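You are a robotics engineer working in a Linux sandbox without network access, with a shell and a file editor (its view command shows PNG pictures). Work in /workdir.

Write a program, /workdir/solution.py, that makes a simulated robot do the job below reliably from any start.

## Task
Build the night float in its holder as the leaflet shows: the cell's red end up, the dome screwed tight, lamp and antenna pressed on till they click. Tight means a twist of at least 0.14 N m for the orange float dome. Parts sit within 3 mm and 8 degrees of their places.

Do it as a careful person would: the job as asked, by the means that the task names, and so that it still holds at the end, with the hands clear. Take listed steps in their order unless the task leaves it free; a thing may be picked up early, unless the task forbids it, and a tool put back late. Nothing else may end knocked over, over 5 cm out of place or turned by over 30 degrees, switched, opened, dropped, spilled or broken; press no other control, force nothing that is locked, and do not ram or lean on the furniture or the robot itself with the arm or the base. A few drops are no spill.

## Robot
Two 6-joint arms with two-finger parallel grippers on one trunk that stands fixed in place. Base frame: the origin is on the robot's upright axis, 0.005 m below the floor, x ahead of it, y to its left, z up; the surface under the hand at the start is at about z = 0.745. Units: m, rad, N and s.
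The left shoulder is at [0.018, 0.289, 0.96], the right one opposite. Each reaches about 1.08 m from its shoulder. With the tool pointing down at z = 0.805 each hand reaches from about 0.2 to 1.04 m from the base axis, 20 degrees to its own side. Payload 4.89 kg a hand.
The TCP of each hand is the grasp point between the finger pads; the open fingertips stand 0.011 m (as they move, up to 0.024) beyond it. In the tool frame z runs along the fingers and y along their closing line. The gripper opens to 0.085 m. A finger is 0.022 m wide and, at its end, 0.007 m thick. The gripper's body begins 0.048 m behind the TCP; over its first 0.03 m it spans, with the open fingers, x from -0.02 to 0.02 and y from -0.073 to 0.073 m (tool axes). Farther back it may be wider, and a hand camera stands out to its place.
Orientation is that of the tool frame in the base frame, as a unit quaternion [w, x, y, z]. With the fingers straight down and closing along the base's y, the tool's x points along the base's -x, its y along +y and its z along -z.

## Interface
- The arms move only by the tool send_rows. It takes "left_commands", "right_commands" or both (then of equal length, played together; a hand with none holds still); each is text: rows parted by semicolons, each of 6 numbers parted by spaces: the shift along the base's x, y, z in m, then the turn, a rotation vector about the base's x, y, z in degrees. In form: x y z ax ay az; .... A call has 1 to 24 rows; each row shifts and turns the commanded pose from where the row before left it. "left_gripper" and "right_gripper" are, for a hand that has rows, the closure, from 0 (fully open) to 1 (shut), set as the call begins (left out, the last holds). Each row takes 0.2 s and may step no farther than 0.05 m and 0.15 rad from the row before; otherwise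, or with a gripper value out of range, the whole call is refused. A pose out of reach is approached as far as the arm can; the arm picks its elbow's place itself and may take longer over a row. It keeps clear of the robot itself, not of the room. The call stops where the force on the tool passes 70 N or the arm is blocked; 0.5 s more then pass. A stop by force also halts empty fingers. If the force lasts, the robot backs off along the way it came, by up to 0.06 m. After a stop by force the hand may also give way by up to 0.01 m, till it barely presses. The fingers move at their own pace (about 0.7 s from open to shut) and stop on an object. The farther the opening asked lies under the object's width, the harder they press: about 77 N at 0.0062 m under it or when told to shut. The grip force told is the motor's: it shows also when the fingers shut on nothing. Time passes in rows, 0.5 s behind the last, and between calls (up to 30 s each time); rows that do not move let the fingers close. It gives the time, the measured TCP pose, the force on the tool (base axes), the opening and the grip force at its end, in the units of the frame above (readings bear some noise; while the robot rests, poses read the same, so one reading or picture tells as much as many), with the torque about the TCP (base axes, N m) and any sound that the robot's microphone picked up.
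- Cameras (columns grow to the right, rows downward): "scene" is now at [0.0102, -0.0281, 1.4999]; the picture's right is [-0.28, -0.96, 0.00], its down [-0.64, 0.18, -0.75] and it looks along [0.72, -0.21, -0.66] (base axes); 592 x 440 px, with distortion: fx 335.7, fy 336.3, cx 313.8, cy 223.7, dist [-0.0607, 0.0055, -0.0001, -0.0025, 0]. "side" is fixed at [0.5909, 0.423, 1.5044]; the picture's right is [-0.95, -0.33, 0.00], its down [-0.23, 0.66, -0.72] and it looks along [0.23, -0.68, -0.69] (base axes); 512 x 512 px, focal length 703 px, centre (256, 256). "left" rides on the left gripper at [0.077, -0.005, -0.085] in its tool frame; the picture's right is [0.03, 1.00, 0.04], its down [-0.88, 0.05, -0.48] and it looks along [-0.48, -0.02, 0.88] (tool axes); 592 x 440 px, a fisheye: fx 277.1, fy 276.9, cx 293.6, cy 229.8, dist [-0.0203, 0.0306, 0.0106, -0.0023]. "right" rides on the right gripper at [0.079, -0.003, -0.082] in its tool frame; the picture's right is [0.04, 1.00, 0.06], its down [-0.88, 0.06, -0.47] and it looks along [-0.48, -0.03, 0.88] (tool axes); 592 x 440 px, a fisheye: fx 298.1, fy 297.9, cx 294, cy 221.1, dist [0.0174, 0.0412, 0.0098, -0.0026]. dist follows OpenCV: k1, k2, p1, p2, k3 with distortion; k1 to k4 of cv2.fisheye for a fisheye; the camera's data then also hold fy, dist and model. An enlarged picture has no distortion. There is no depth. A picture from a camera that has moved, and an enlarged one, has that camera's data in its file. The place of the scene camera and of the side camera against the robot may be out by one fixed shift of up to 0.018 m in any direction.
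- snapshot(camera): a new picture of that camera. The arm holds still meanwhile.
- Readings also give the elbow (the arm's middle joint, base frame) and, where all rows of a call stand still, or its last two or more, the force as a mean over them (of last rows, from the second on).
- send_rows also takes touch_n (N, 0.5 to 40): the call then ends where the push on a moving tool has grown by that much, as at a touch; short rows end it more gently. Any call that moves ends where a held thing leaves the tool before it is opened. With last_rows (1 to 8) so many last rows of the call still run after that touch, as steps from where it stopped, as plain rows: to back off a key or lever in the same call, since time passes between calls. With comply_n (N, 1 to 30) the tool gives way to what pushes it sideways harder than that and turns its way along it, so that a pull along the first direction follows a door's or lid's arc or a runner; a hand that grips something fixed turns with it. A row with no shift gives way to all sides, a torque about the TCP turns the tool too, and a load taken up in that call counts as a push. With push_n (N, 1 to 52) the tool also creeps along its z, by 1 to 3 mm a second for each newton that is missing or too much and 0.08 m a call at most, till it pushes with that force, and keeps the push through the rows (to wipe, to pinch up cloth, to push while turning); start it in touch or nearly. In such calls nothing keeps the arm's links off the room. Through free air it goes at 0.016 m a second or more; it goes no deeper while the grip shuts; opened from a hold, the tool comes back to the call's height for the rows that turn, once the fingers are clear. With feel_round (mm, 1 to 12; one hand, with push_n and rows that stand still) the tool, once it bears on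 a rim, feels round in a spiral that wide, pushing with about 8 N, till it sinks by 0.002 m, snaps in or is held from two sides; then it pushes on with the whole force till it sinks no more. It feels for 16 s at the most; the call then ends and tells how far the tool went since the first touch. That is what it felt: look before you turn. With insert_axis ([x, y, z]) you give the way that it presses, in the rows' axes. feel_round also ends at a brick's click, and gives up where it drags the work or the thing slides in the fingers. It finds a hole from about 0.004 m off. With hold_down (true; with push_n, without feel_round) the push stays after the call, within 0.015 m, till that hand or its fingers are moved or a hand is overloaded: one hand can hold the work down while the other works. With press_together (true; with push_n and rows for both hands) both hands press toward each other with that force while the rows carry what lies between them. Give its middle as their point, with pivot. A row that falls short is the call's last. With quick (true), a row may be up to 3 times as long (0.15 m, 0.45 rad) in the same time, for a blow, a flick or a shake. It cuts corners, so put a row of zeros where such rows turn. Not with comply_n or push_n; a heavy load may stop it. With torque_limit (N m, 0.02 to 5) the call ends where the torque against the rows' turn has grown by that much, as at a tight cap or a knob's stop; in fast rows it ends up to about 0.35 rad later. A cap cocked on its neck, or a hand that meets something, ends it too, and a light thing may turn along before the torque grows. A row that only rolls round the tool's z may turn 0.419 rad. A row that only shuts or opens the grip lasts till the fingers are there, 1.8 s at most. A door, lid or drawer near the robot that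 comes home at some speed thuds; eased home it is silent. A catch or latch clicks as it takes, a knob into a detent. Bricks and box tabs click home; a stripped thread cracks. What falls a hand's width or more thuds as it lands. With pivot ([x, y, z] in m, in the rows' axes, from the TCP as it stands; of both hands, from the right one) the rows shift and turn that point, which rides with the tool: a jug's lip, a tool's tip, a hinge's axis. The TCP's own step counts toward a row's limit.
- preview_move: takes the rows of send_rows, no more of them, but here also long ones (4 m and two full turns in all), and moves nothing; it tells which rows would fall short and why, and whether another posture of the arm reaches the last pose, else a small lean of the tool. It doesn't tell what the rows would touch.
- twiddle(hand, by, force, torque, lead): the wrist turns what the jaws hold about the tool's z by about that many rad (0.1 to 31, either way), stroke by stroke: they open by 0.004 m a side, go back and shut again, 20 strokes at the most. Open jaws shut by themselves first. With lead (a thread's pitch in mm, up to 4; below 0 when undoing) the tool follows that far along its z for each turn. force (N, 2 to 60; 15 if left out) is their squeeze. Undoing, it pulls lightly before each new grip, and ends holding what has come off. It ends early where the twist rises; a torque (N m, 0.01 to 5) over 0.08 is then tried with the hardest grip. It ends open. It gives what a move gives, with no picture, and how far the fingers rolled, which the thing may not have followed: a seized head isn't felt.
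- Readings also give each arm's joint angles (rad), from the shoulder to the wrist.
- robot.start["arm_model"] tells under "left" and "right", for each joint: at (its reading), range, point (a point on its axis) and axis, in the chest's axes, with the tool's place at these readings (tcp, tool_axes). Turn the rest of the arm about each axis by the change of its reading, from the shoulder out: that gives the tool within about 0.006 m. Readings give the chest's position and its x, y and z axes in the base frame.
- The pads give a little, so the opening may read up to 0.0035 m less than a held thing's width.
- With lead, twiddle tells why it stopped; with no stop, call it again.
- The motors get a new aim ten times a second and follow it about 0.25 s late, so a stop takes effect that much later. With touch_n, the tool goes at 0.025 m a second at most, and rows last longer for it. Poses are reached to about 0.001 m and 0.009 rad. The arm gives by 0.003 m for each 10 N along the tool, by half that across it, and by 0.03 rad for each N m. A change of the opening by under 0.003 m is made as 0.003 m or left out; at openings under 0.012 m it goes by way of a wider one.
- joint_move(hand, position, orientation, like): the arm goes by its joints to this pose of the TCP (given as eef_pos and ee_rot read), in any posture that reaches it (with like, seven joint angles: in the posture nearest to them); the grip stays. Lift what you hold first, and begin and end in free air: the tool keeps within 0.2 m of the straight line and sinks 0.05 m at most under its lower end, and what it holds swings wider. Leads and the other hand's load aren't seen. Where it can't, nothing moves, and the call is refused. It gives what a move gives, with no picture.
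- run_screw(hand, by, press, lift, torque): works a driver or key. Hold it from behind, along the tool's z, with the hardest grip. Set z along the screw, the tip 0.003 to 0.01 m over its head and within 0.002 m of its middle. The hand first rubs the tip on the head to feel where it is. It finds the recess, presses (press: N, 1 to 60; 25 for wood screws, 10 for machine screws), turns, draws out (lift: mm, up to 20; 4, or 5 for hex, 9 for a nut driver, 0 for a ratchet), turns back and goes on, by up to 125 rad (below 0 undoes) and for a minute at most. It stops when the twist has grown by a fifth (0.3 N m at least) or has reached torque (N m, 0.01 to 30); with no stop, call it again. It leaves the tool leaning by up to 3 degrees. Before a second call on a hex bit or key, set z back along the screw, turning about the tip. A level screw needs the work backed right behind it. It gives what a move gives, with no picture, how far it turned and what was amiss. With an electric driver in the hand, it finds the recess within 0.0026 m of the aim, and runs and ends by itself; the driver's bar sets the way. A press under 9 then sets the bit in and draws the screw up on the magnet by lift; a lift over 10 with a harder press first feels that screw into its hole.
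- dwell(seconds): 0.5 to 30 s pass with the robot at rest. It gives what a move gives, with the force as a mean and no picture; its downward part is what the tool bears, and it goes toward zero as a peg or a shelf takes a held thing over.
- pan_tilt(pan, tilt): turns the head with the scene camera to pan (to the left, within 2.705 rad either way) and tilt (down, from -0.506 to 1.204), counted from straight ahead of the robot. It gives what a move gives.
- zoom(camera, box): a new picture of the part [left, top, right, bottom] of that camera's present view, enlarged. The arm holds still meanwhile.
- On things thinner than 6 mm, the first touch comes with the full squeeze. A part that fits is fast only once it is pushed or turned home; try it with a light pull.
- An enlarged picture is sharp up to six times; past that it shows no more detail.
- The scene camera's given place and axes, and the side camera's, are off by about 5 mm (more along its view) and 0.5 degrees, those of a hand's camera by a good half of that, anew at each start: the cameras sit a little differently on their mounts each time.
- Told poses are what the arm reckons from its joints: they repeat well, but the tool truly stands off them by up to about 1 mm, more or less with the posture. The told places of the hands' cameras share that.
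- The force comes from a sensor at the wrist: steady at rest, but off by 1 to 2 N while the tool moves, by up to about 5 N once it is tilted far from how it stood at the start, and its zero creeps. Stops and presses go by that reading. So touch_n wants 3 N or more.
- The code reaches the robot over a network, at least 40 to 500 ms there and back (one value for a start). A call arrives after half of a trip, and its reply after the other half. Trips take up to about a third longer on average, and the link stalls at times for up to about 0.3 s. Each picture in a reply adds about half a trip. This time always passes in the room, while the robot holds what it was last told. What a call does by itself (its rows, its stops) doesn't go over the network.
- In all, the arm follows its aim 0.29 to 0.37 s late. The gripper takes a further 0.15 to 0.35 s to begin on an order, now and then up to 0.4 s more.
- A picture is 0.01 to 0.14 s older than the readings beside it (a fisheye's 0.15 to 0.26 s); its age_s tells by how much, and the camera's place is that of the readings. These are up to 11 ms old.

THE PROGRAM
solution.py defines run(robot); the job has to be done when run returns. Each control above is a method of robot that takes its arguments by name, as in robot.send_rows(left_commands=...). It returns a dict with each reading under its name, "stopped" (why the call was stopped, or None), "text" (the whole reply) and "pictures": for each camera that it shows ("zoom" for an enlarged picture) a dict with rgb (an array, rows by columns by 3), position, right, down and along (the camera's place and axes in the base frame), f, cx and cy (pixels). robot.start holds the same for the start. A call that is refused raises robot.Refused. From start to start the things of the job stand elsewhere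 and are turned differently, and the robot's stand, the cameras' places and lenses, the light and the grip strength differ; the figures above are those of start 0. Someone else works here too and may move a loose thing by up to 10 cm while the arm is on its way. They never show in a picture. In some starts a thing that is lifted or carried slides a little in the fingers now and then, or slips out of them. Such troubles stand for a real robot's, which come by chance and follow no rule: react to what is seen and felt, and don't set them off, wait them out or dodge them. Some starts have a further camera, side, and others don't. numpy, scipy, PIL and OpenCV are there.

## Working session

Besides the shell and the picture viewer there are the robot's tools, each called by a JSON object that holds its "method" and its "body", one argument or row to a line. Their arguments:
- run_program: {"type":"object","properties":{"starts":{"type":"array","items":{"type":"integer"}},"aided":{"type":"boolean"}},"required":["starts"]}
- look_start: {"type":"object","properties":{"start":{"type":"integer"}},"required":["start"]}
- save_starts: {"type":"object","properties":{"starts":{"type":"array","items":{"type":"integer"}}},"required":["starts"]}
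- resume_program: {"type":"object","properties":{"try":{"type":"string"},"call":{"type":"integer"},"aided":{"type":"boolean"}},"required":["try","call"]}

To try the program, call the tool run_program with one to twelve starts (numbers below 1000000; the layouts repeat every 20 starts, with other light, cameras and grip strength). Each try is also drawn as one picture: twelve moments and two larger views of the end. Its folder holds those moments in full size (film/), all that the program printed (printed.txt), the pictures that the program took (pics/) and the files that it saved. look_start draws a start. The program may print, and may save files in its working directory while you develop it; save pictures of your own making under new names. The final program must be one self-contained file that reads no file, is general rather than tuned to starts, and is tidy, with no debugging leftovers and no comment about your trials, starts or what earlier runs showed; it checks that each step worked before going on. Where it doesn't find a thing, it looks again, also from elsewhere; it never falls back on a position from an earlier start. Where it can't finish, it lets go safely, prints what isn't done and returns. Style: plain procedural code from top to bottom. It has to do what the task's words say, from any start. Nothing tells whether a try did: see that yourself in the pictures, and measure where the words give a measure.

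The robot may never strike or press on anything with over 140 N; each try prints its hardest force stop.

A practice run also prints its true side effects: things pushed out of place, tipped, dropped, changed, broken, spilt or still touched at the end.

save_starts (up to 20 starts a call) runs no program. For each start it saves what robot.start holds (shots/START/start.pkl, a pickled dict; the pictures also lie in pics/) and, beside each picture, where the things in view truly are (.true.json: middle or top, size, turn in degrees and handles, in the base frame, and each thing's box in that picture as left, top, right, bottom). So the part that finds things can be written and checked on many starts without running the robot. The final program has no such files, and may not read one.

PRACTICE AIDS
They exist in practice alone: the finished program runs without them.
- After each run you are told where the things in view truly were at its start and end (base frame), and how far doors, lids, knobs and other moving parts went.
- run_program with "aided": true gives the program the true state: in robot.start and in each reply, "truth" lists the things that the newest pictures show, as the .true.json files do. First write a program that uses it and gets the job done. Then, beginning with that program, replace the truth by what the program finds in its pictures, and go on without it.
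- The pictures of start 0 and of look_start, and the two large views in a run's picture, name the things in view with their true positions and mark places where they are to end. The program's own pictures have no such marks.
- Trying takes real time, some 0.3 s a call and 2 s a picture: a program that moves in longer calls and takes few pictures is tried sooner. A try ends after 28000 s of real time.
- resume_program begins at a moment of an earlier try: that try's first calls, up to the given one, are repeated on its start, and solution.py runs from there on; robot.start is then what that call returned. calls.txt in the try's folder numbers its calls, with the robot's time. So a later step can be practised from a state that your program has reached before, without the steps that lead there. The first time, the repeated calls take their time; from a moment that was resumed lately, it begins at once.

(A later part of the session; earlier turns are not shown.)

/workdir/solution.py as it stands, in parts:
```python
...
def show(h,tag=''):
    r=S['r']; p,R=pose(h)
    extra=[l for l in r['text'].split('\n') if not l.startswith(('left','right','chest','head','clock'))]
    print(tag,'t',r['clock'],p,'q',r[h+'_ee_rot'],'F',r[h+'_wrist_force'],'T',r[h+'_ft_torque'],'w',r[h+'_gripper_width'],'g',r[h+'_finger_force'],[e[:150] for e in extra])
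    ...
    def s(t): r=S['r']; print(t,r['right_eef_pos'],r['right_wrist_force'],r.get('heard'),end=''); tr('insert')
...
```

View /workdir/view/t.png

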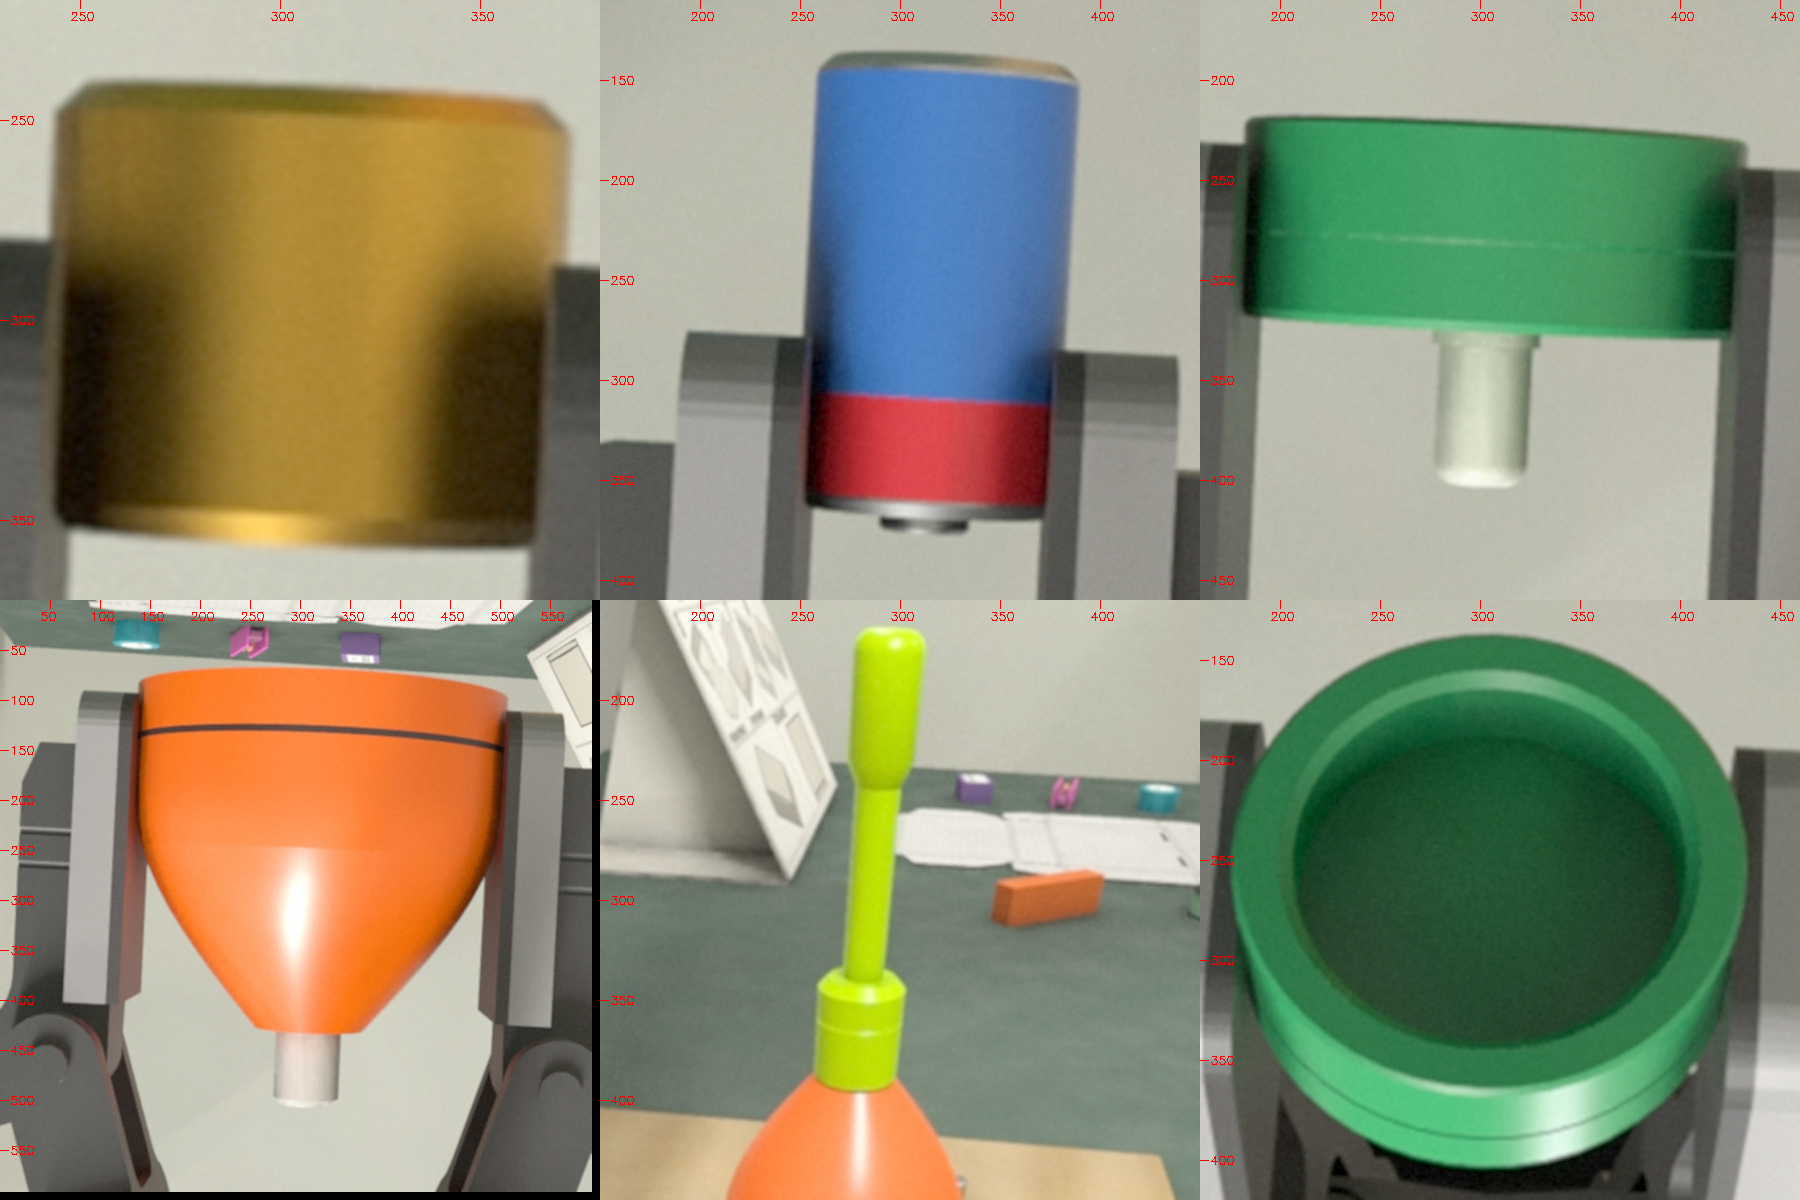

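```bash
cd /workdir; mkdir -p src; cat > src/10_head.py <<'E'
"""Builds the night float in its holder: ballast, cell, lamp, dome, antenna.

Every part is a solid of revolution. It is found by its colour, and its place and axis are fitted to its outline in
pictures from the hands' cameras, which are first calibrated on the hull. Lengths are in m unless marked mm.
"""
import re

import cv2
import numpy as np
from scipy.spatial.transform import Rotation

HANDS = ("left", "right")
UP = np.array([0.0, 0.0, 1.0])
DOWN = np.diag([-1.0, 1.0, -1.0])
OPEN = 0.085

# Cross-sections at scale 1, in mm: radius, height and the finish of the face that leads to the next corner.
PROFILES = {
    "ballast": [(0, 0, "brass end"), (6.1, 0, "brass"), (7, 0.9, "brass"), (7, 11.1, "brass"), (6.1, 12, "brass end"),
                (0, 12, "")],
    "cell": [(0, 0, "steel"), (6.1, 0, "steel"), (7, 0.9, "blue"), (7, 18.3, "red"), (7, 23.6, "steel"),
             (6.2, 24.4, "steel"), (2.5, 24.4, "steel"), (2.5, 25.3, "steel"), (0, 25.3, "")],
    "lamp": [(0, 6.2, "green"), (10.2, 6.2, "green"), (10.2, 0, "green"), (13.5, 0, "green"), (13.5, 9.8, "green"),
             (13, 10.3, "green end"), (2.5, 10.3, "clear"), (2.5, 18, "clear"), (1.5, 19.2, "clear"), (0, 19.2, "")],
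    "dome": [(0, 19, "orange"), (16.5, 19, "orange"), (16.5, 0, "orange"), (22, 0, "orange"), (22, 11, "orange"),
             (20.6, 19, "orange"), (18.3, 24.5, "orange"), (14.8, 30, "orange"), (6.6, 40.2, "orange"),
             (4, 40.2, "clear"), (4, 48.4, "clear"), (3.2, 49.2, "clear"), (0, 49.2, "")],
    "antenna": [(0, 9, "lime"), (4.2, 9, "lime"), (4.2, 0, "lime"), (6.6, 0, "lime"), (6.6, 14, "lime"),
                (3, 16.5, "lime"), (3, 38, "lime"), (4.2, 40.5, "lime"), (4.2, 53, "lime"), (2.4, 55.1, "lime"),
                (0, 55.1, "")],
    "hull": [(0, 26, "black"), (4, 26, "black"), (17, 48, "black"), (22, 66, "black"), (22, 69, "white"),
             (22, 72, "black"), (22, 76, "black end"), (16, 76, "thread"), (16, 82.6, "white"), (15.5, 83.2, "white"),
             (10, 83.2, "white"), (10, 88.8, "white"), (9.4, 89.4, "white"), (8.6, 89.4, "bore"), (7.6, 88, "bore"),
             (7.6, 76, "black"), (7.6, 50, "black"), (0, 50, "")],
}
# What each thing takes up, as stacked cylinders in mm: radius, foot, top.
BULK = {
    "ballast": [(7, 0, 12)],
    "cell": [(7, 0, 25)],
    "lamp": [(13.5, 0, 10.3), (2.5, 10, 19.2)],
    "dome": [(22, 0, 22), (19, 22, 30), (14, 30, 38), (5, 38, 49.2)],
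    "antenna": [(6.6, 0, 16), (4.2, 16, 55)],
    "hull": [(12, 23, 40), (19, 40, 54), (22, 54, 76), (16, 76, 83.2), (10, 83, 89.4)],
    "holder": [(30, 0, 23)],
    "peg": [(3.5, 0, 8)],
}
BOARD = np.array([0.240, 0.460, 0.014])

# What the program knows: the last readings, the cameras and their corrections, and where things are.
S = {}


def unit(v):
    return v / np.maximum(np.linalg.norm(v, axis=-1, keepdims=True), 1e-12)


def dot(a, b):
    return np.sum(a * b, axis=-1)


def turn(vector):
    return Rotation.from_rotvec(vector).as_matrix()


def level(angle):
    """The level direction at this bearing."""
    return np.stack([np.cos(angle), np.sin(angle), np.zeros_like(angle)], -1)


def degrees_between(a, b):
    return np.degrees(np.arccos(np.clip(dot(unit(a), unit(b)), -1, 1)))


def frame(axis):
    """A rotation whose z is this axis."""
    x = unit(np.cross([0.0, 1.0, 0.0] if abs(axis[1]) < 0.9 else [1.0, 0.0, 0.0], axis))
    return np.stack([x, np.cross(axis, x), axis], 1)


def mm(length):
    """A length of the drawing at this kit's scale, in m."""
    return 0.001 * S["scale"] * length


def height(name):
    return mm(BULK[name][-1][2])


def radius(name):
    return mm(max(c[0] for c in BULK[name]))


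def middle(name, place):
    """A place is a pair: the middle of the thing's foot, and its axis."""
    return place[0] + place[1] * height(name) / 2


E
cat > src/20_robot.py <<'E'
# ---------------------------------------------------------------- the robot

def call(control, **arguments):
    reply = getattr(S["robot"], control)(**arguments)
    if "left_eef_pos" in reply:
        S["now"] = reply
    for line in re.findall(r"heard: (.*)", reply["text"]):
        S["heard"] += re.findall(r"[a-z]+", line)
    return reply


def pose(hand):
    w, x, y, z = S["now"][hand + "_ee_rot"]
    return np.array(S["now"][hand + "_eef_pos"], float), Rotation.from_quat([x, y, z, w]).as_matrix()


def opening(hand):
    return S["now"][hand + "_gripper_width"]


def force(hand):
    return np.array(S["now"].get(hand + "_mean force", S["now"][hand + "_wrist_force"]), float)


def other(hand):
    return HANDS[hand == "left"]


def fingertip(width):
    """How far the fingertips stand beyond the TCP at this opening."""
    return np.sqrt(0.057 ** 2 - (width / 2 - 0.0055) ** 2) - 0.0326


def send(hand, rows, width=None, **options):
    """Plays rows of a shift and a turn in rad. Returns why they stopped, or None."""
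    if width is not None:
        options[hand + "_gripper"] = float(np.clip(1 - width / OPEN, 0, 1))
    for first in range(0, len(rows), 24):
        text = "; ".join(" ".join("%.5f" % v for v in np.r_[row[:3], np.degrees(row[3:])])
                         for row in rows[first:first + 24])
        stopped = call("send_rows", **{hand + "_commands": text}, **options)["stopped"]
        if stopped:
            return stopped
    return None


def set_jaws(hand, width):
    send(hand, np.zeros((3, 6)), width)


def shift(hand, by, spin=np.zeros(3), step=0.02, rest=1, **options):
    """Moves straight by this shift and rotation vector, then stands for so many rows."""
    count = int(np.ceil(max(np.linalg.norm(by) / step, np.linalg.norm(spin) / 0.12, 1)))
    return send(hand, [np.r_[by, spin] / count] * count + [np.zeros(6)] * rest, **options)


def glide(hand, p, R, **options):
    """Moves straight to a pose nearby."""
    p0, R0 = pose(hand)
    return shift(hand, p - p0, Rotation.from_matrix(R @ R0.T).as_rotvec(), **options)


def read_arm(start, hand):
    model = start["arm_model"][hand]
    point = np.array(model["point"]) @ np.array(start["chest axes"]) + start["chest position"]
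    across = np.array(model["axis"][1]) @ np.array(start["chest axes"])
    flat = point - np.outer((point - point[0]) @ across, across)
    return {"base": point[0], "side": (point[6] - point[0]) @ across,
            "upper": np.linalg.norm(flat[3] - flat[1]), "fore": np.linalg.norm(flat[4] - flat[3]),
            "wrist": abs((point[6] - point[5]) @ np.array(model["axis"][5])),
            "tool": abs((np.array(model["tcp"]) - model["point"][5]) @ np.array(model["axis"][6]))}


def wrist_of(hand, p, z):
    """The wrist's centre, the arm's joint axis, and the link that leads to the wrist, for tool directions z."""
    arm = S["arms"][hand]
    wrist = p - arm["tool"] * z
    out = wrist - arm["base"]
    swing = np.arcsin(np.clip(arm["side"] / np.hypot(out[..., 0], out[..., 1]), -1, 1))
    across = level(np.arctan2(out[..., 1], out[..., 0]) - swing + np.pi / 2)
    return wrist, across, unit(np.cross(z, across))


def roll_of(hand, p, R):
    link = wrist_of(hand, p, R[..., 2])[2]
    return np.arctan2(dot(np.cross(R[..., 0], link), R[..., 2]), -dot(link, R[..., 0]))


def slack(hand, p, R):
    """How much farther the arm could stretch at these poses; below zero where it cannot take them."""
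    arm = S["arms"][hand]
    wrist, across, link = wrist_of(hand, p, R[..., 2])
    stretch = np.linalg.norm(wrist - arm["wrist"] * link - arm["side"] * across - arm["base"], axis=-1)
    sound = (np.abs(dot(R[..., 2], across)) < 0.965) & (np.abs(roll_of(hand, p, R)) < 2.8) & (stretch > 0.28)
    return np.where(sound, arm["upper"] + arm["fore"] - 0.006 - stretch, -1.0)


def hand_balls(hand, width):
    """Balls (x, y, z, radius) in the tool frame that cover the gripper; all but the pads have some room to spare."""
    tip, half = fingertip(width), width / 2
    balls = [(x, half + 0.0037, tip - z, 0.0037) for x in (-0.0075, 0, 0.0075) for z in (0.0037, 0.011, 0.02, 0.03)]
    balls += [(0, half + 0.008, tip - z, 0.008) for z in (0.014, 0.022, 0.03)]
    balls += [(x, half + y, tip - z, 0.011) for x in (-0.006, 0.006) for y, z in ((0.013, 0.041), (0.023, 0.051))]
    balls += [(0, half / 2 + 0.04, tip - 0.07, 0.016), (0, 0.056, tip - 0.092, 0.016)]
    balls += [(x, half / 2 + 0.017, tip - 0.072, 0.012) for x in (-0.011, 0.011)]
    balls += [(x, -y, z, r) for x, y, z, r in balls]
    balls += [(0, y, -0.09, 0.03) for y in (-0.022, 0.022)] + [(0, 0, z, 0.045) for z in (-0.115, -0.15, -0.19)]
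    balls += [(-0.042, 0, z, 0.02) for z in (-0.105, -0.13)] + [(0.055, 0, -0.115, 0.016)]
    at, axes = S["mounts"][hand]
    return np.array(balls + [(*(at - 0.013 * axes[:, 2]), 0.022)])


def body_balls(hand, p, R, width, load=None):
    """Centres and radii of balls over the gripper, its load, the wrist and the forearm, for rows of poses."""
    arm, balls = S["arms"][hand], hand_balls(hand, width)
    if load:
        name, (foot, axis) = load
        ring = level(np.arange(8) * np.pi / 4) @ frame(axis).T
        balls = np.vstack([balls] + [np.c_[foot + mm(z) * axis + mm(r) * ring, np.zeros(8)]
                                     for r, *ends in BULK[name] for z in ends])
    wrist, across, link = wrist_of(hand, p, R[:, :, 2])
    knuckle = wrist - arm["wrist"] * link
    fore = knuckle - arm["side"] * across
    span = fore - arm["base"]
    rise = np.sqrt(np.maximum(arm["fore"] * arm["upper"] - dot(span, span) / 4, 0))
    elbow = fore - span / 2 + rise[:, None] * unit(np.cross(span, across))
    links = [wrist, knuckle, (knuckle + fore) / 2] + [fore + t * (elbow - fore) for t in (0, 0.25, 0.5, 0.75, 1)]
    centres = np.concatenate([p[:, None] + np.einsum("nij,kj->nki", R, balls[:, :3]), np.stack(links, 1)], 1)
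    return centres, np.r_[balls[:, 3], [0.066] * len(links)]


def box_gap(points, box):
    centre, axes, half = box
    q = np.abs((points - centre) @ axes) - half
    return np.linalg.norm(np.maximum(q, 0), axis=-1) + np.minimum(q.max(-1), 0)


def thing_gap(points, name, place):
    offset = points - place[0]
    z = offset @ place[1]
    r = np.sqrt(np.maximum(dot(offset, offset) - z * z, 0))
    gaps = []
    for wide, foot, top in BULK[name]:
        a, b = r - mm(wide), np.maximum(mm(foot) - z, z - mm(top))
        gaps.append(np.hypot(np.maximum(a, 0), np.maximum(b, 0)) + np.minimum(np.maximum(a, b), 0))
    return np.min(gaps, 0)


def ground_gap(points):
    return np.minimum(points[..., 2] - S["table"], box_gap(points, S["board"]))


def things_gap(points, skip=()):
    gaps = [thing_gap(points, name, place) for name, place in S["things"].items() if name not in skip]
    return np.min(gaps + [box_gap(points, S["leaflet"])], 0)


def room(hand, p, R, width, skip=(), load=None):
    """For rows of poses, the least gap to the ground and the least gap to the things and to the other hand."""
    centres, radii = body_balls(hand, p, R, width, load)
    gap = (things_gap(centres, skip) - radii).min(1)
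    p2, R2 = pose(other(hand))
    centres2, radii2 = body_balls(other(hand), p2[None], R2[None], opening(other(hand)))
    for i in np.flatnonzero(np.linalg.norm(p - p2, axis=1) < 0.2):
        apart = np.linalg.norm(centres[i, :, None] - centres2[0], axis=-1) - radii[:, None] - radii2
        gap[i] = min(gap[i], apart.min())
    return (ground_gap(centres) - radii).min(1), gap


def sweep(hand, stations):
    """Close-set poses through the stations, with the wrist rolling the way that its joint allows."""
    ps, Rs = [stations[0][0][None]], [stations[0][1][None]]
    for (p0, R0), (p1, R1) in zip(stations, stations[1:]):
        roll0, roll1 = roll_of(hand, p0, R0), roll_of(hand, p1, R1)
        count = max(np.linalg.norm(p1 - p0) / 0.008, abs(roll1 - roll0) / 0.03, degrees_between(R0[:, 2], R1[:, 2]), 1)
        t = np.linspace(0, 1, int(count) + 2)[1:, None]
        p, z, roll = p0 + t * (p1 - p0), unit(R0[:, 2] + t * (R1[:, 2] - R0[:, 2])), roll0 + t * (roll1 - roll0)
        link = wrist_of(hand, p, z)[2]
        x = -np.cos(roll) * link - np.sin(roll) * np.cross(z, link)
        ps.append(p)
        Rs.append(np.stack([x, np.cross(z, x), z], -1))
    return np.concatenate(ps), np.concatenate(Rs)


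def rows_along(ps, Rs):
    rows, last = [], 0
    for i in range(1, len(ps)):
        row = np.r_[ps[i] - ps[last], Rotation.from_matrix(Rs[i] @ Rs[last].T).as_rotvec()]
        corner = i == len(ps) - 1 or np.linalg.norm(unit(ps[i + 1] - ps[i]) - unit(ps[i] - ps[i - 1])) > 0.1
        if corner or np.linalg.norm(row[:3]) > 0.033 or np.linalg.norm(row[3:]) > 0.11:
            count = int(np.linalg.norm(row[3:]) / 0.148) + 1
            rows += [row / count] * count + [np.zeros(6)] * int(corner)
            last = i
    return rows


def travel(hand, p, R, width=None):
    """Goes to a pose by the lowest way that keeps clear of all that is known. Returns whether it got there."""
    p0, R0 = pose(hand)
    ways = [[(p0, R0), (p, R)]]
    for z in min(p0[2], p[2]) + np.arange(0.02, 0.34, 0.03):
        for inward in (0, 0.06):
            over = [np.r_[q[:2], max(z, q[2])] + inward * unit((S["arms"][hand]["base"] - q) * [1, 1, 0])
                    for q in (p0, p)]
            ways.append([(p0, R0), (over[0], R0), (over[1], R), (p, R)])
    best, best_gap = None, -0.012
    for way in ways:
        ps, Rs = sweep(hand, way)
        free = slack(hand, ps, Rs)
        if free.min() < min(0, free[0]) - 0.003:
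            continue
        gap = np.minimum(*room(hand, ps, Rs, max(opening(hand), width or 0), load=S["held"].get(hand)))
        wanted = np.minimum(gap[0] + 0.15 * np.linalg.norm(ps - p0, axis=1), gap[-1] + 0.15 * np.linalg.norm(ps - p, axis=1))
        spare = (gap - np.minimum(wanted - 0.002, 0.018)).min()
        if spare > best_gap and gap.min() > min(gap[0], gap[-1], 0.004) - 0.002:
            best, best_gap = (ps, Rs), spare
        if best_gap >= 0:
            break
    if best is None:
        return False
    stopped = send(hand, rows_along(*best), width)
    return not stopped and np.linalg.norm(pose(hand)[0] - p) < 0.006


def park(hand):
    """Takes a hand out of the way of the other hand and of the scene camera."""
    base = S["arms"][hand]["base"]
    p = np.array([base[0] + 0.42, base[1] * 1.25, S["table"] + 0.3])
    return np.linalg.norm(pose(hand)[0] - p) < 0.02 or travel(hand, p, DOWN)


E
cat > src/30_camera.py <<'E'
# ---------------------------------------------------------------- cameras

def picture(camera, data):
    axes = np.stack([data["right"], data["down"], data["along"]], 1)
    return {"camera": camera, "at": np.array(data["position"], float), "axes": Rotation.from_matrix(axes).as_matrix(),
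            "focal": np.array([data["f"], data.get("fy", data["f"])]), "centre": np.array([data["cx"], data["cy"]]),
            "dist": data.get("dist"), "model": data.get("model"), "rgb": np.asarray(data["rgb"])}


def eye(pic, fix=None):
    """The camera's place and axes with its correction, a shift and a turn in its own axes."""
    fix = S["fixes"][pic["camera"]] if fix is None else fix
    return pic["at"] + pic["axes"] @ fix[:3], pic["axes"] @ turn(fix[3:])


def project(pic, points, fix=None):
    at, axes = eye(pic, fix)
    q, k = (points - at) @ axes, pic["dist"]
    if pic["model"] == "fisheye":
        t = np.arctan2(np.linalg.norm(q[..., :2], axis=-1, keepdims=True), q[..., 2:])
        flat = unit(q[..., :2]) * t * (1 + k[0] * t ** 2 + k[1] * t ** 4 + k[2] * t ** 6 + k[3] * t ** 8)
    else:
        flat = q[..., :2] / np.maximum(q[..., 2:], 1e-4)
        if k is not None:
            r2 = dot(flat, flat)[..., None]
            flat = flat * (1 + k[0] * r2 + k[1] * r2 ** 2 + 2 * dot(flat, k[3:1:-1])[..., None]) + r2 * k[3:1:-1]
    return pic["centre"] + pic["focal"] * flat


def rays(pic, pixels):
    """The camera's place and the directions through these pixels of an enlarged picture."""
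    at, axes = eye(pic)
    flat = (np.asarray(pixels, float) - pic["centre"]) / pic["focal"]
    return at, unit(np.concatenate([flat, np.ones_like(flat[..., :1])], -1) @ axes.T)


def on_level(pic, pixels, z):
    at, way = rays(pic, pixels)
    return at + way * (z - at[2]) / np.minimum(way[..., 2:], -1e-3)


def sample(image, pixels):
    pixels = (pixels - 0.5).astype(np.float32)
    return cv2.remap(image, pixels[..., 0], pixels[..., 1], cv2.INTER_LINEAR)


def in_view(pic, pixels, border=2):
    return np.all((pixels > border) & (pixels < np.array(pic["rgb"].shape[1::-1]) - border), -1)


def zoom(camera, point, reach):
    """An enlarged picture of what lies within reach of a point."""
    lens = dict(S["lenses"][camera])
    if camera in HANDS:
        (p, R), (at, axes) = pose(camera), S["mounts"][camera]
        lens.update(at=p + R @ at, axes=R @ axes)
    size = np.array(lens["rgb"].shape[1::-1])
    half = np.clip(lens["focal"][0] * reach / np.linalg.norm(point - lens["at"]), 42, size[1] / 2 - 1)
    centre = np.clip(project(lens, point), half, size - half)
    box = [int(v) for v in np.r_[centre - half, centre + half]]
    return picture(camera, call("zoom", camera=camera, box=box)["pictures"]["zoom"])


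def view_poses(hand, target, distance, slope, skip=()):
    """Poses from which the hand's camera sees a point: bearing, cost and pose, the best one at each bearing."""
    bearing, farther, lean = [g.ravel() for g in np.meshgrid(np.radians(np.arange(0, 360, 15)), (0, 0.04, 0.09, 0.16),
                                                             np.radians((0, 12, 25)), indexing="ij")]
    sight = np.cos(np.radians(slope)) * level(bearing) + np.sin(np.radians(slope)) * UP
    outward = unit((target - S["arms"][hand]["base"]) * [1, 1, 0])
    R = turn(lean[:, None] * np.cross(outward, UP)) @ turn((bearing - np.pi)[:, None] * UP) @ DOWN
    p = target + (distance + farther)[:, None] * sight - R @ S["mounts"][hand][0]
    line = target + sight[:, None] * np.arange(0.008, 0.2, 0.008)[:, None]
    free = np.minimum(things_gap(line, skip), ground_gap(line)).min(1)
    cost = 6 * farther + 0.6 * lean + 100 * np.clip(0.01 - free, 0, 0.02)
    cost[(slack(hand, p, R) < 0.004) | (np.minimum(*room(hand, p, R, OPEN)) < 0.015)] = np.inf
    best = cost.reshape(24, -1).argmin(1) + np.arange(24) * (len(cost) // 24)
    return [(bearing[i], cost[i], p[i], R[i]) for i in best if np.isfinite(cost[i])]


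def look(hand, target, reach, taken, distance=0.2, slope=54, skip=()):
    """Takes a picture of a point from a side that the pictures taken so far do not show. None if there is no way."""
    sides = [unit((eye(pic)[0] - target) * [1, 1, 0]) for pic in taken]
    roll = roll_of(hand, *pose(hand))

    def cost(view):
        apart = min([degrees_between(level(view[0]), side) for side in sides] + [85])
        return view[1] - apart / 45 + 0.12 * abs(roll_of(hand, *view[2:]) - roll)

    for view in sorted(view_poses(hand, target, distance, slope, skip), key=cost)[:4]:
        if travel(hand, view[2], view[3], OPEN):
            return zoom(hand, target, reach)
    return None


E
cat > src/90_begin.py <<'E'
def begin(robot):
    start = robot.start
    S.clear()
    S.update(robot=robot, now=start, heard=[], held={}, things={}, fitted=[], scale=1.0, table=0.745)
    S["arms"] = {hand: read_arm(start, hand) for hand in HANDS}
    S["lenses"] = {camera: picture(camera, data) for camera, data in start["pictures"].items()}
    S["fixes"] = {camera: np.zeros(6) for camera in S["lenses"]}
    S["gains"] = {camera: np.ones(3) for camera in S["lenses"]}
    S["mounts"] = {}
    for hand in HANDS:
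        (p, R), lens = pose(hand), S["lenses"][hand]
        S["mounts"][hand] = (lens["at"] - p) @ R, R.T @ lens["axes"]


E
cat > dev/collect.py <<'E'
import pickle
def run(robot):
    begin(robot)
    T={}
    def tru(r):
        for t in r.get('truth',[]): T[{'insert':'lamp'}.get(t['name'].split()[-1],t['name'].split()[-1]) if 'starter' not in t['name'] else 'x']=t
    oc=globals()['call']
    def c2(control,**a):
        r=oc(control,**a); tru(r); return r
    globals()['call']=c2
    tru(robot.start); P=[]
    def keep(pic,tag):
        if pic is None: print('none',tag); return
        q=dict(pic); q['tag']=tag; q['rgb']=cv2.imencode('.png',pic['rgb'])[1]; q['pose']=pose(pic['camera']) if pic['camera'] in HANDS else None; P.append(q); return pic
    S['board']=(np.array([0.75,0,0.7]),np.eye(3),np.array([0.3,0.5,0.16])); S['leaflet']=(np.array([1.2,0,0.8]),np.eye(3),np.array([0.38,0.6,0.2]))
    for h in HANDS: print(park(h))
    r=call('pan_tilt',pan=-0.07,tilt=0.78); S['lenses']['scene']=keep(picture('scene',call('snapshot',camera='scene')['pictures']['scene']),'raw')
    keep(zoom('scene',np.array([0.76,-0.05,0.75]),0.55),'wide')
    c=np.array(T['hull']['centre'] if 'hull' in T else T['board']['centre'] if 'board' in T else (np.array(T['ballast']['centre'])+T['antenna']['centre'])/2); c[2]=0.76
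    for dy in (-0.16,0.16): keep(zoom('scene',c+[0.02,dy,0],0.2),'tile')
    if 'hull' not in T or 'leaflet' not in T:
        travel('right',np.array([c[0]-0.03,c[1],0.92]),DOWN); call('snapshot',camera='right'); call('snapshot',camera='scene')
    print(list(T))
    hz=T['hull']['foot_top_z']; S['scale']=(hz[1]-hz[0])/0.0894; c=np.r_[T['hull']['centre'][:2],hz[0]]
    S['table']=hz[0]-mm(14); S['board']=(c-mm(7)*UP,turn(UP*np.radians(T['hull']['yaw']+90)),BOARD/2*S['scale'])
    if 'leaflet' in T:
        L=T['leaflet']; Rl=turn(UP*np.radians(L['yaw']+90)); foot=np.r_[L['centre'][:2],S['table']]-Rl[:,0]*L['size'][1]/2
    else: Rl=S['board'][1]; foot=np.r_[c[:2],S['table']]+Rl[:,0]*0.14
    Rl=Rl@turn([0,np.radians(18),0]); S['leaflet']=(foot+Rl@[0.08,0,0.15],Rl,np.array([0.08,0.25,0.15]))
    S['things']={'hull':(c,UP),'holder':(c,UP)}
    for n in PROFILES:
        if n!='hull': S['things'][n]=(np.r_[T[n]['centre'][:2],T[n]['foot_top_z'][0]],UP)
    top=c+mm(83)*UP
    for h in HANDS:
        keep(look(h,top,0.07,[],distance=0.24,slope=60,skip=('hull',)),'hullfar')
        taken=[]
        for d,sl in ((0.15,56),(0.15,56),(0.15,56),(0.22,45),(0.16,72),(0.22,72)):
            p=keep(look(h,top,0.028,taken[-2:],distance=d,slope=sl,skip=('hull',)),'hull')
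            if p: taken.append(p)
        keep(look(h,c+[0.03,0.13 if h=='left' else -0.13,0],0.22,[],distance=0.36,slope=70),'over')
        for n in (('ballast','cell') if h=='left' else ('lamp','dome','antenna')):
            taken=[]
            for k in range(3):
                p=keep(look(h,np.array(T[n]['centre']),0.04 if n in('dome','antenna') else 0.03,taken,skip=(n,)),n)
                if p: taken.append(p)
        park(h)
    pickle.dump({'P':P,'T':T,'S':{k:v for k,v in S.items() if k not in('robot','now','lenses')}},open('data.pkl','wb'))
    print(S['now']['clock'])
E
cat src/10* src/20* src/30* src/90* dev/collect.py > solution.py; python3 - <<'E'
import pickle,numpy as np
exec(open('/workdir/solution.py').read())
class R: start=pickle.load(open('/workdir/shots/0/start.pkl','rb'))
begin(R); print(S['arms'])
for h in HANDS: print(roll_of(h,*pose(h)),slack(h,*pose(h)))
S['board']=(np.array([0.75,0,0.7]),np.eye(3),np.array([0.3,0.5,0.16])); S['leaflet']=(np.array([1.2,0,0.8]),np.eye(3),np.array([0.38,0.6,0.2]))
import time;t=time.time(); print(len(view_poses('right',np.array([0.7,0,0.87]),0.2,54)),time.time()-t)
p=pickle.load(open('/workdir/runs/004_start0/p011.pkl','rb')); ims=[]
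for f in ('004_start0/p010','004_start0/p011','004_start0/p017','004_start0/p018'):
    p=pickle.load(open('/workdir/runs/%s.pkl'%f,'rb')); S['now']=p['read']; pic=picture(p['cam'],p); im=cv2.resize(p['rgb'][:,:,::-1],None,fx=1.3,fy=1.3)
    P,Rr=pose('right'); c,r=body_balls('right',P[None],Rr[None],opening('right'))
    off=np.array({'scene':[315,343],'side':[314,452]}[p['cam']])-project(pic,np.array([0.77,-0.141,0.853]))
    for ci,ri in zip(c[0],r):
        u=(project(pic,ci)+off)*1.3; cv2.circle(im,(int(u[0]),int(u[1])),int(1.3*ri*pic['focal'][0]/((ci-pic['at'])@pic['axes'][:,2])),(0,255,0),1)
    ims.append(im)
cv2.imwrite('/workdir/view/t.png',np.vstack([np.hstack(ims[0::2]),np.hstack(ims[1::2])]))
E
```

```text
{'left': {'base': array([0.059832, 0.420124, 0.96    ]), 'side': np.float64(-0.1340344614455104), 'upper': np.float64(0.42497196744573307), 'fore': np.float64(0.3919901448633235), 'wrist': np.float64(0.10000015516000002), 'tool': np.float64(0.24203108)}, 'right': {'base': array([ 0.060168, -0.419876,  0.96    ]), 'side': np.float64(0.13399847143975196), 'upper': np.float64(0.4249627153295555), 'fore': np.float64(0.3920059733705057), 'wrist': np.float64(0.10007464098000002), 'tool': np.float64(0.24209862)}}
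-0.31199013441949713 0.18544854730675453
-0.30602563516223175 0.24415816804713675
22 0.014251708984375Traceback (most recent call last):
  File "<stdin>", line 16, in <module>
    return _nx.concatenate(arrs, 0, dtype=dtype, casting=casting)
           ~~~~~~~~~~~~~~~^^^^^^^^^^^^^^^^^^^^^^^^^^^^^^^^^^^^^^^
ValueError: all the input array dimensions except for the concatenation axis must match exactly, but along dimension 1, the array at index 0 has size 1540 and the array at index 1 has size 1332
```

View /workdir/view/t.png

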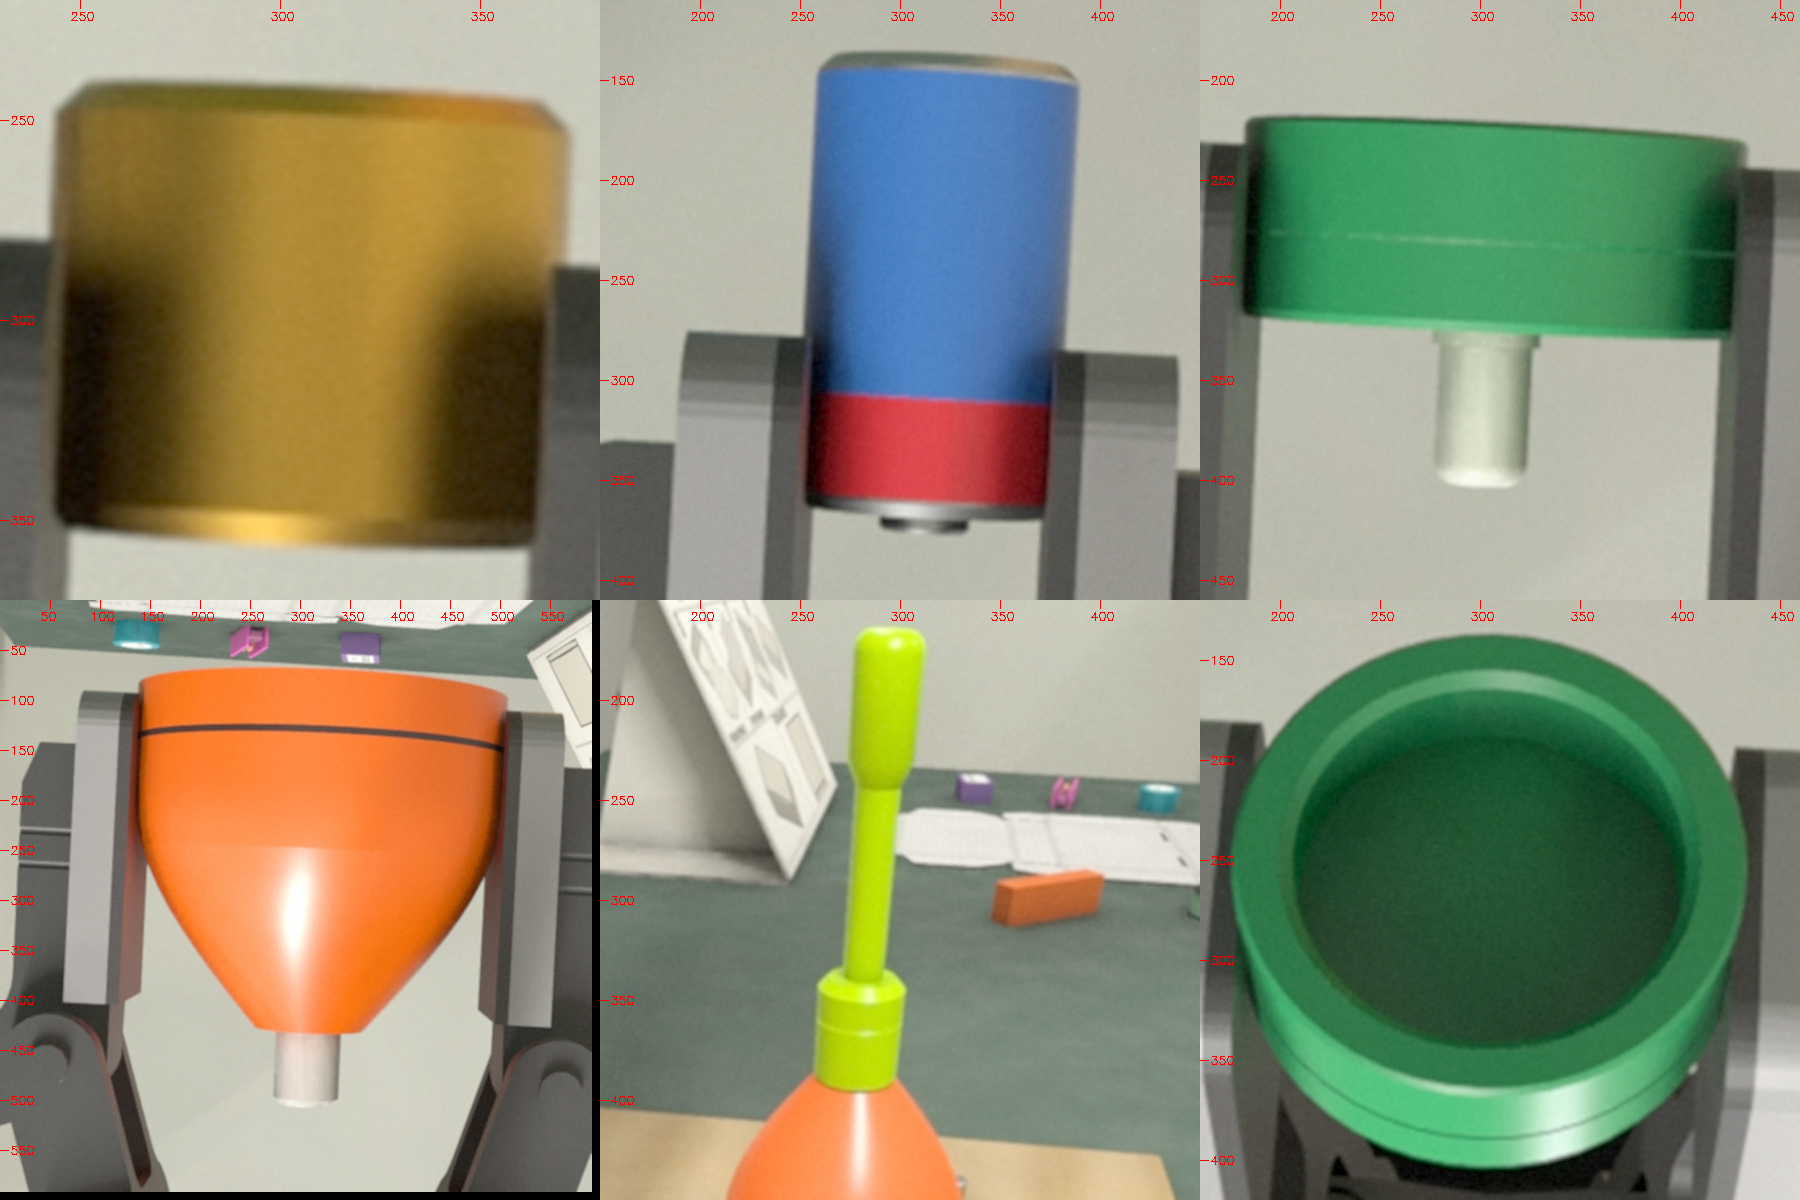

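```bash
cd /workdir; rm view/t.png; python3 - <<'E'
import pickle,numpy as np
exec(open('/workdir/solution.py').read())
class R: start=pickle.load(open('/workdir/shots/0/start.pkl','rb'))
begin(R); ims=[]
for f in ('004_start0/p010','004_start0/p011','004_start0/p017'):
    p=pickle.load(open('/workdir/runs/%s.pkl'%f,'rb')); S['now']=p['read']; pic=picture(p['cam'],p); k=2 if p['cam']=='scene' else 1.3;im=cv2.resize(p['rgb'][:,:,::-1],None,fx=k,fy=k)
    P,Rr=pose('right'); c,r=body_balls('right',P[None],Rr[None],opening('right'))
    off=np.array({'scene':[315,344],'side':[273,391]}[p['cam']])-project(pic,np.array([0.77,-0.141,0.853]))
    for ci,ri in zip(c[0],r):
        u=(project(pic,ci)+off)*k; cv2.circle(im,(int(u[0]),int(u[1])),int(k*ri*pic['focal'][0]/((ci-pic['at'])@pic['axes'][:,2])),(0,255,0),1)
    ims.append(im[60:726,360:900] if k==2 else im)
cv2.imwrite('/workdir/view/t.png',np.hstack(ims))
E
```

```text
(no output)
```

View /workdir/view/t.png

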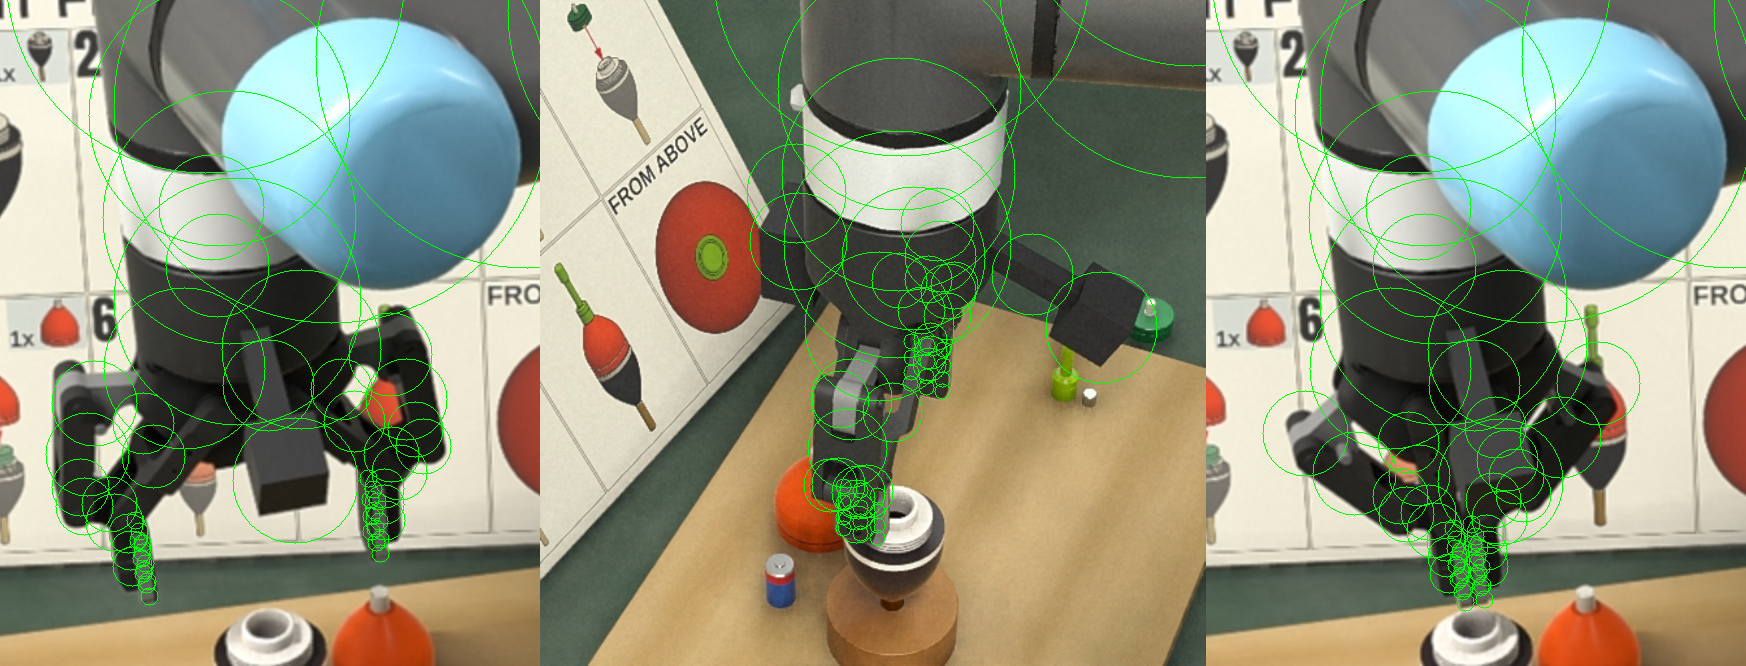

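{"method": "run_program", "body": {
  "starts": [0,1],
  "aided": true
}}

```text
start 0: the program ran to its end; ended at 136 s after 73 calls; force stops 0; side effects: none; picture: runs/012_start0/film.png
truly, at the start (base frame, m): brass ballast middle [0.815, 0.02, 0.766], turned -100.0 degrees; blue cell middle [0.828, -0.145, 0.773], turned 79.0 degrees; green lamp insert middle [0.702, -0.41, 0.755], turned -46.0 degrees; orange float dome middle [0.827, -0.199, 0.785], turned 51.0 degrees; lime antenna middle [0.731, -0.327, 0.788], turned -153.0 degrees; black float hull middle [0.77, -0.141, 0.806], turned -95.0 degrees
truly, at the end (base frame, m): brass ballast middle [0.815, 0.02, 0.766], turned -100.0 degrees; blue cell middle [0.828, -0.145, 0.773], turned 79.0 degrees; green lamp insert middle [0.702, -0.41, 0.755], turned -46.0 degrees; orange float dome middle [0.827, -0.199, 0.785], turned 51.0 degrees; lime antenna middle [0.731, -0.327, 0.788], turned -153.0 degrees; line spool middle [0.463, -0.811, 0.754], turned -66.0 degrees; orange carton middle [0.603, -0.79, 0.758], turned 34.0 degrees
True
True
['ballast', 'cell', 'lamp', 'dome', 'antenna', 'hull', 'spool', 'carton', 'board', 'leaflet']
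none hull
none hull
none hull
none hull
none hull
135.7

start 1: the program ran to its end; ended at 147 s after 76 calls; force stops 0; side effects: none; picture: runs/012_start1/film.png
truly, at the start (base frame, m): brass ballast middle [0.811, -0.103, 0.756], turned -54.0 degrees; blue cell middle [0.868, -0.073, 0.744], turned 35.0 degrees; green lamp insert middle [0.77, -0.353, 0.759], turned 27.0 degrees; orange float dome middle [0.721, -0.405, 0.76], turned 159.0 degrees; lime antenna middle [0.666, -0.34, 0.776], turned 30.0 degrees
truly, at the end (base frame, m): brass ballast middle [0.811, -0.103, 0.756], turned -54.0 degrees; blue cell middle [0.868, -0.073, 0.744], turned 35.0 degrees; green lamp insert middle [0.77, -0.353, 0.759], turned 27.0 degrees; orange float dome middle [0.721, -0.405, 0.76], turned 159.0 degrees; lime antenna middle [0.666, -0.34, 0.776], turned 30.0 degrees; line spool middle [0.504, -0.844, 0.746], turned -57.0 degrees
True
True
['ballast', 'cell', 'lamp', 'dome', 'antenna', 'spool', 'hull', 'board', 'leaflet']
none hull
none hull
146.6
```

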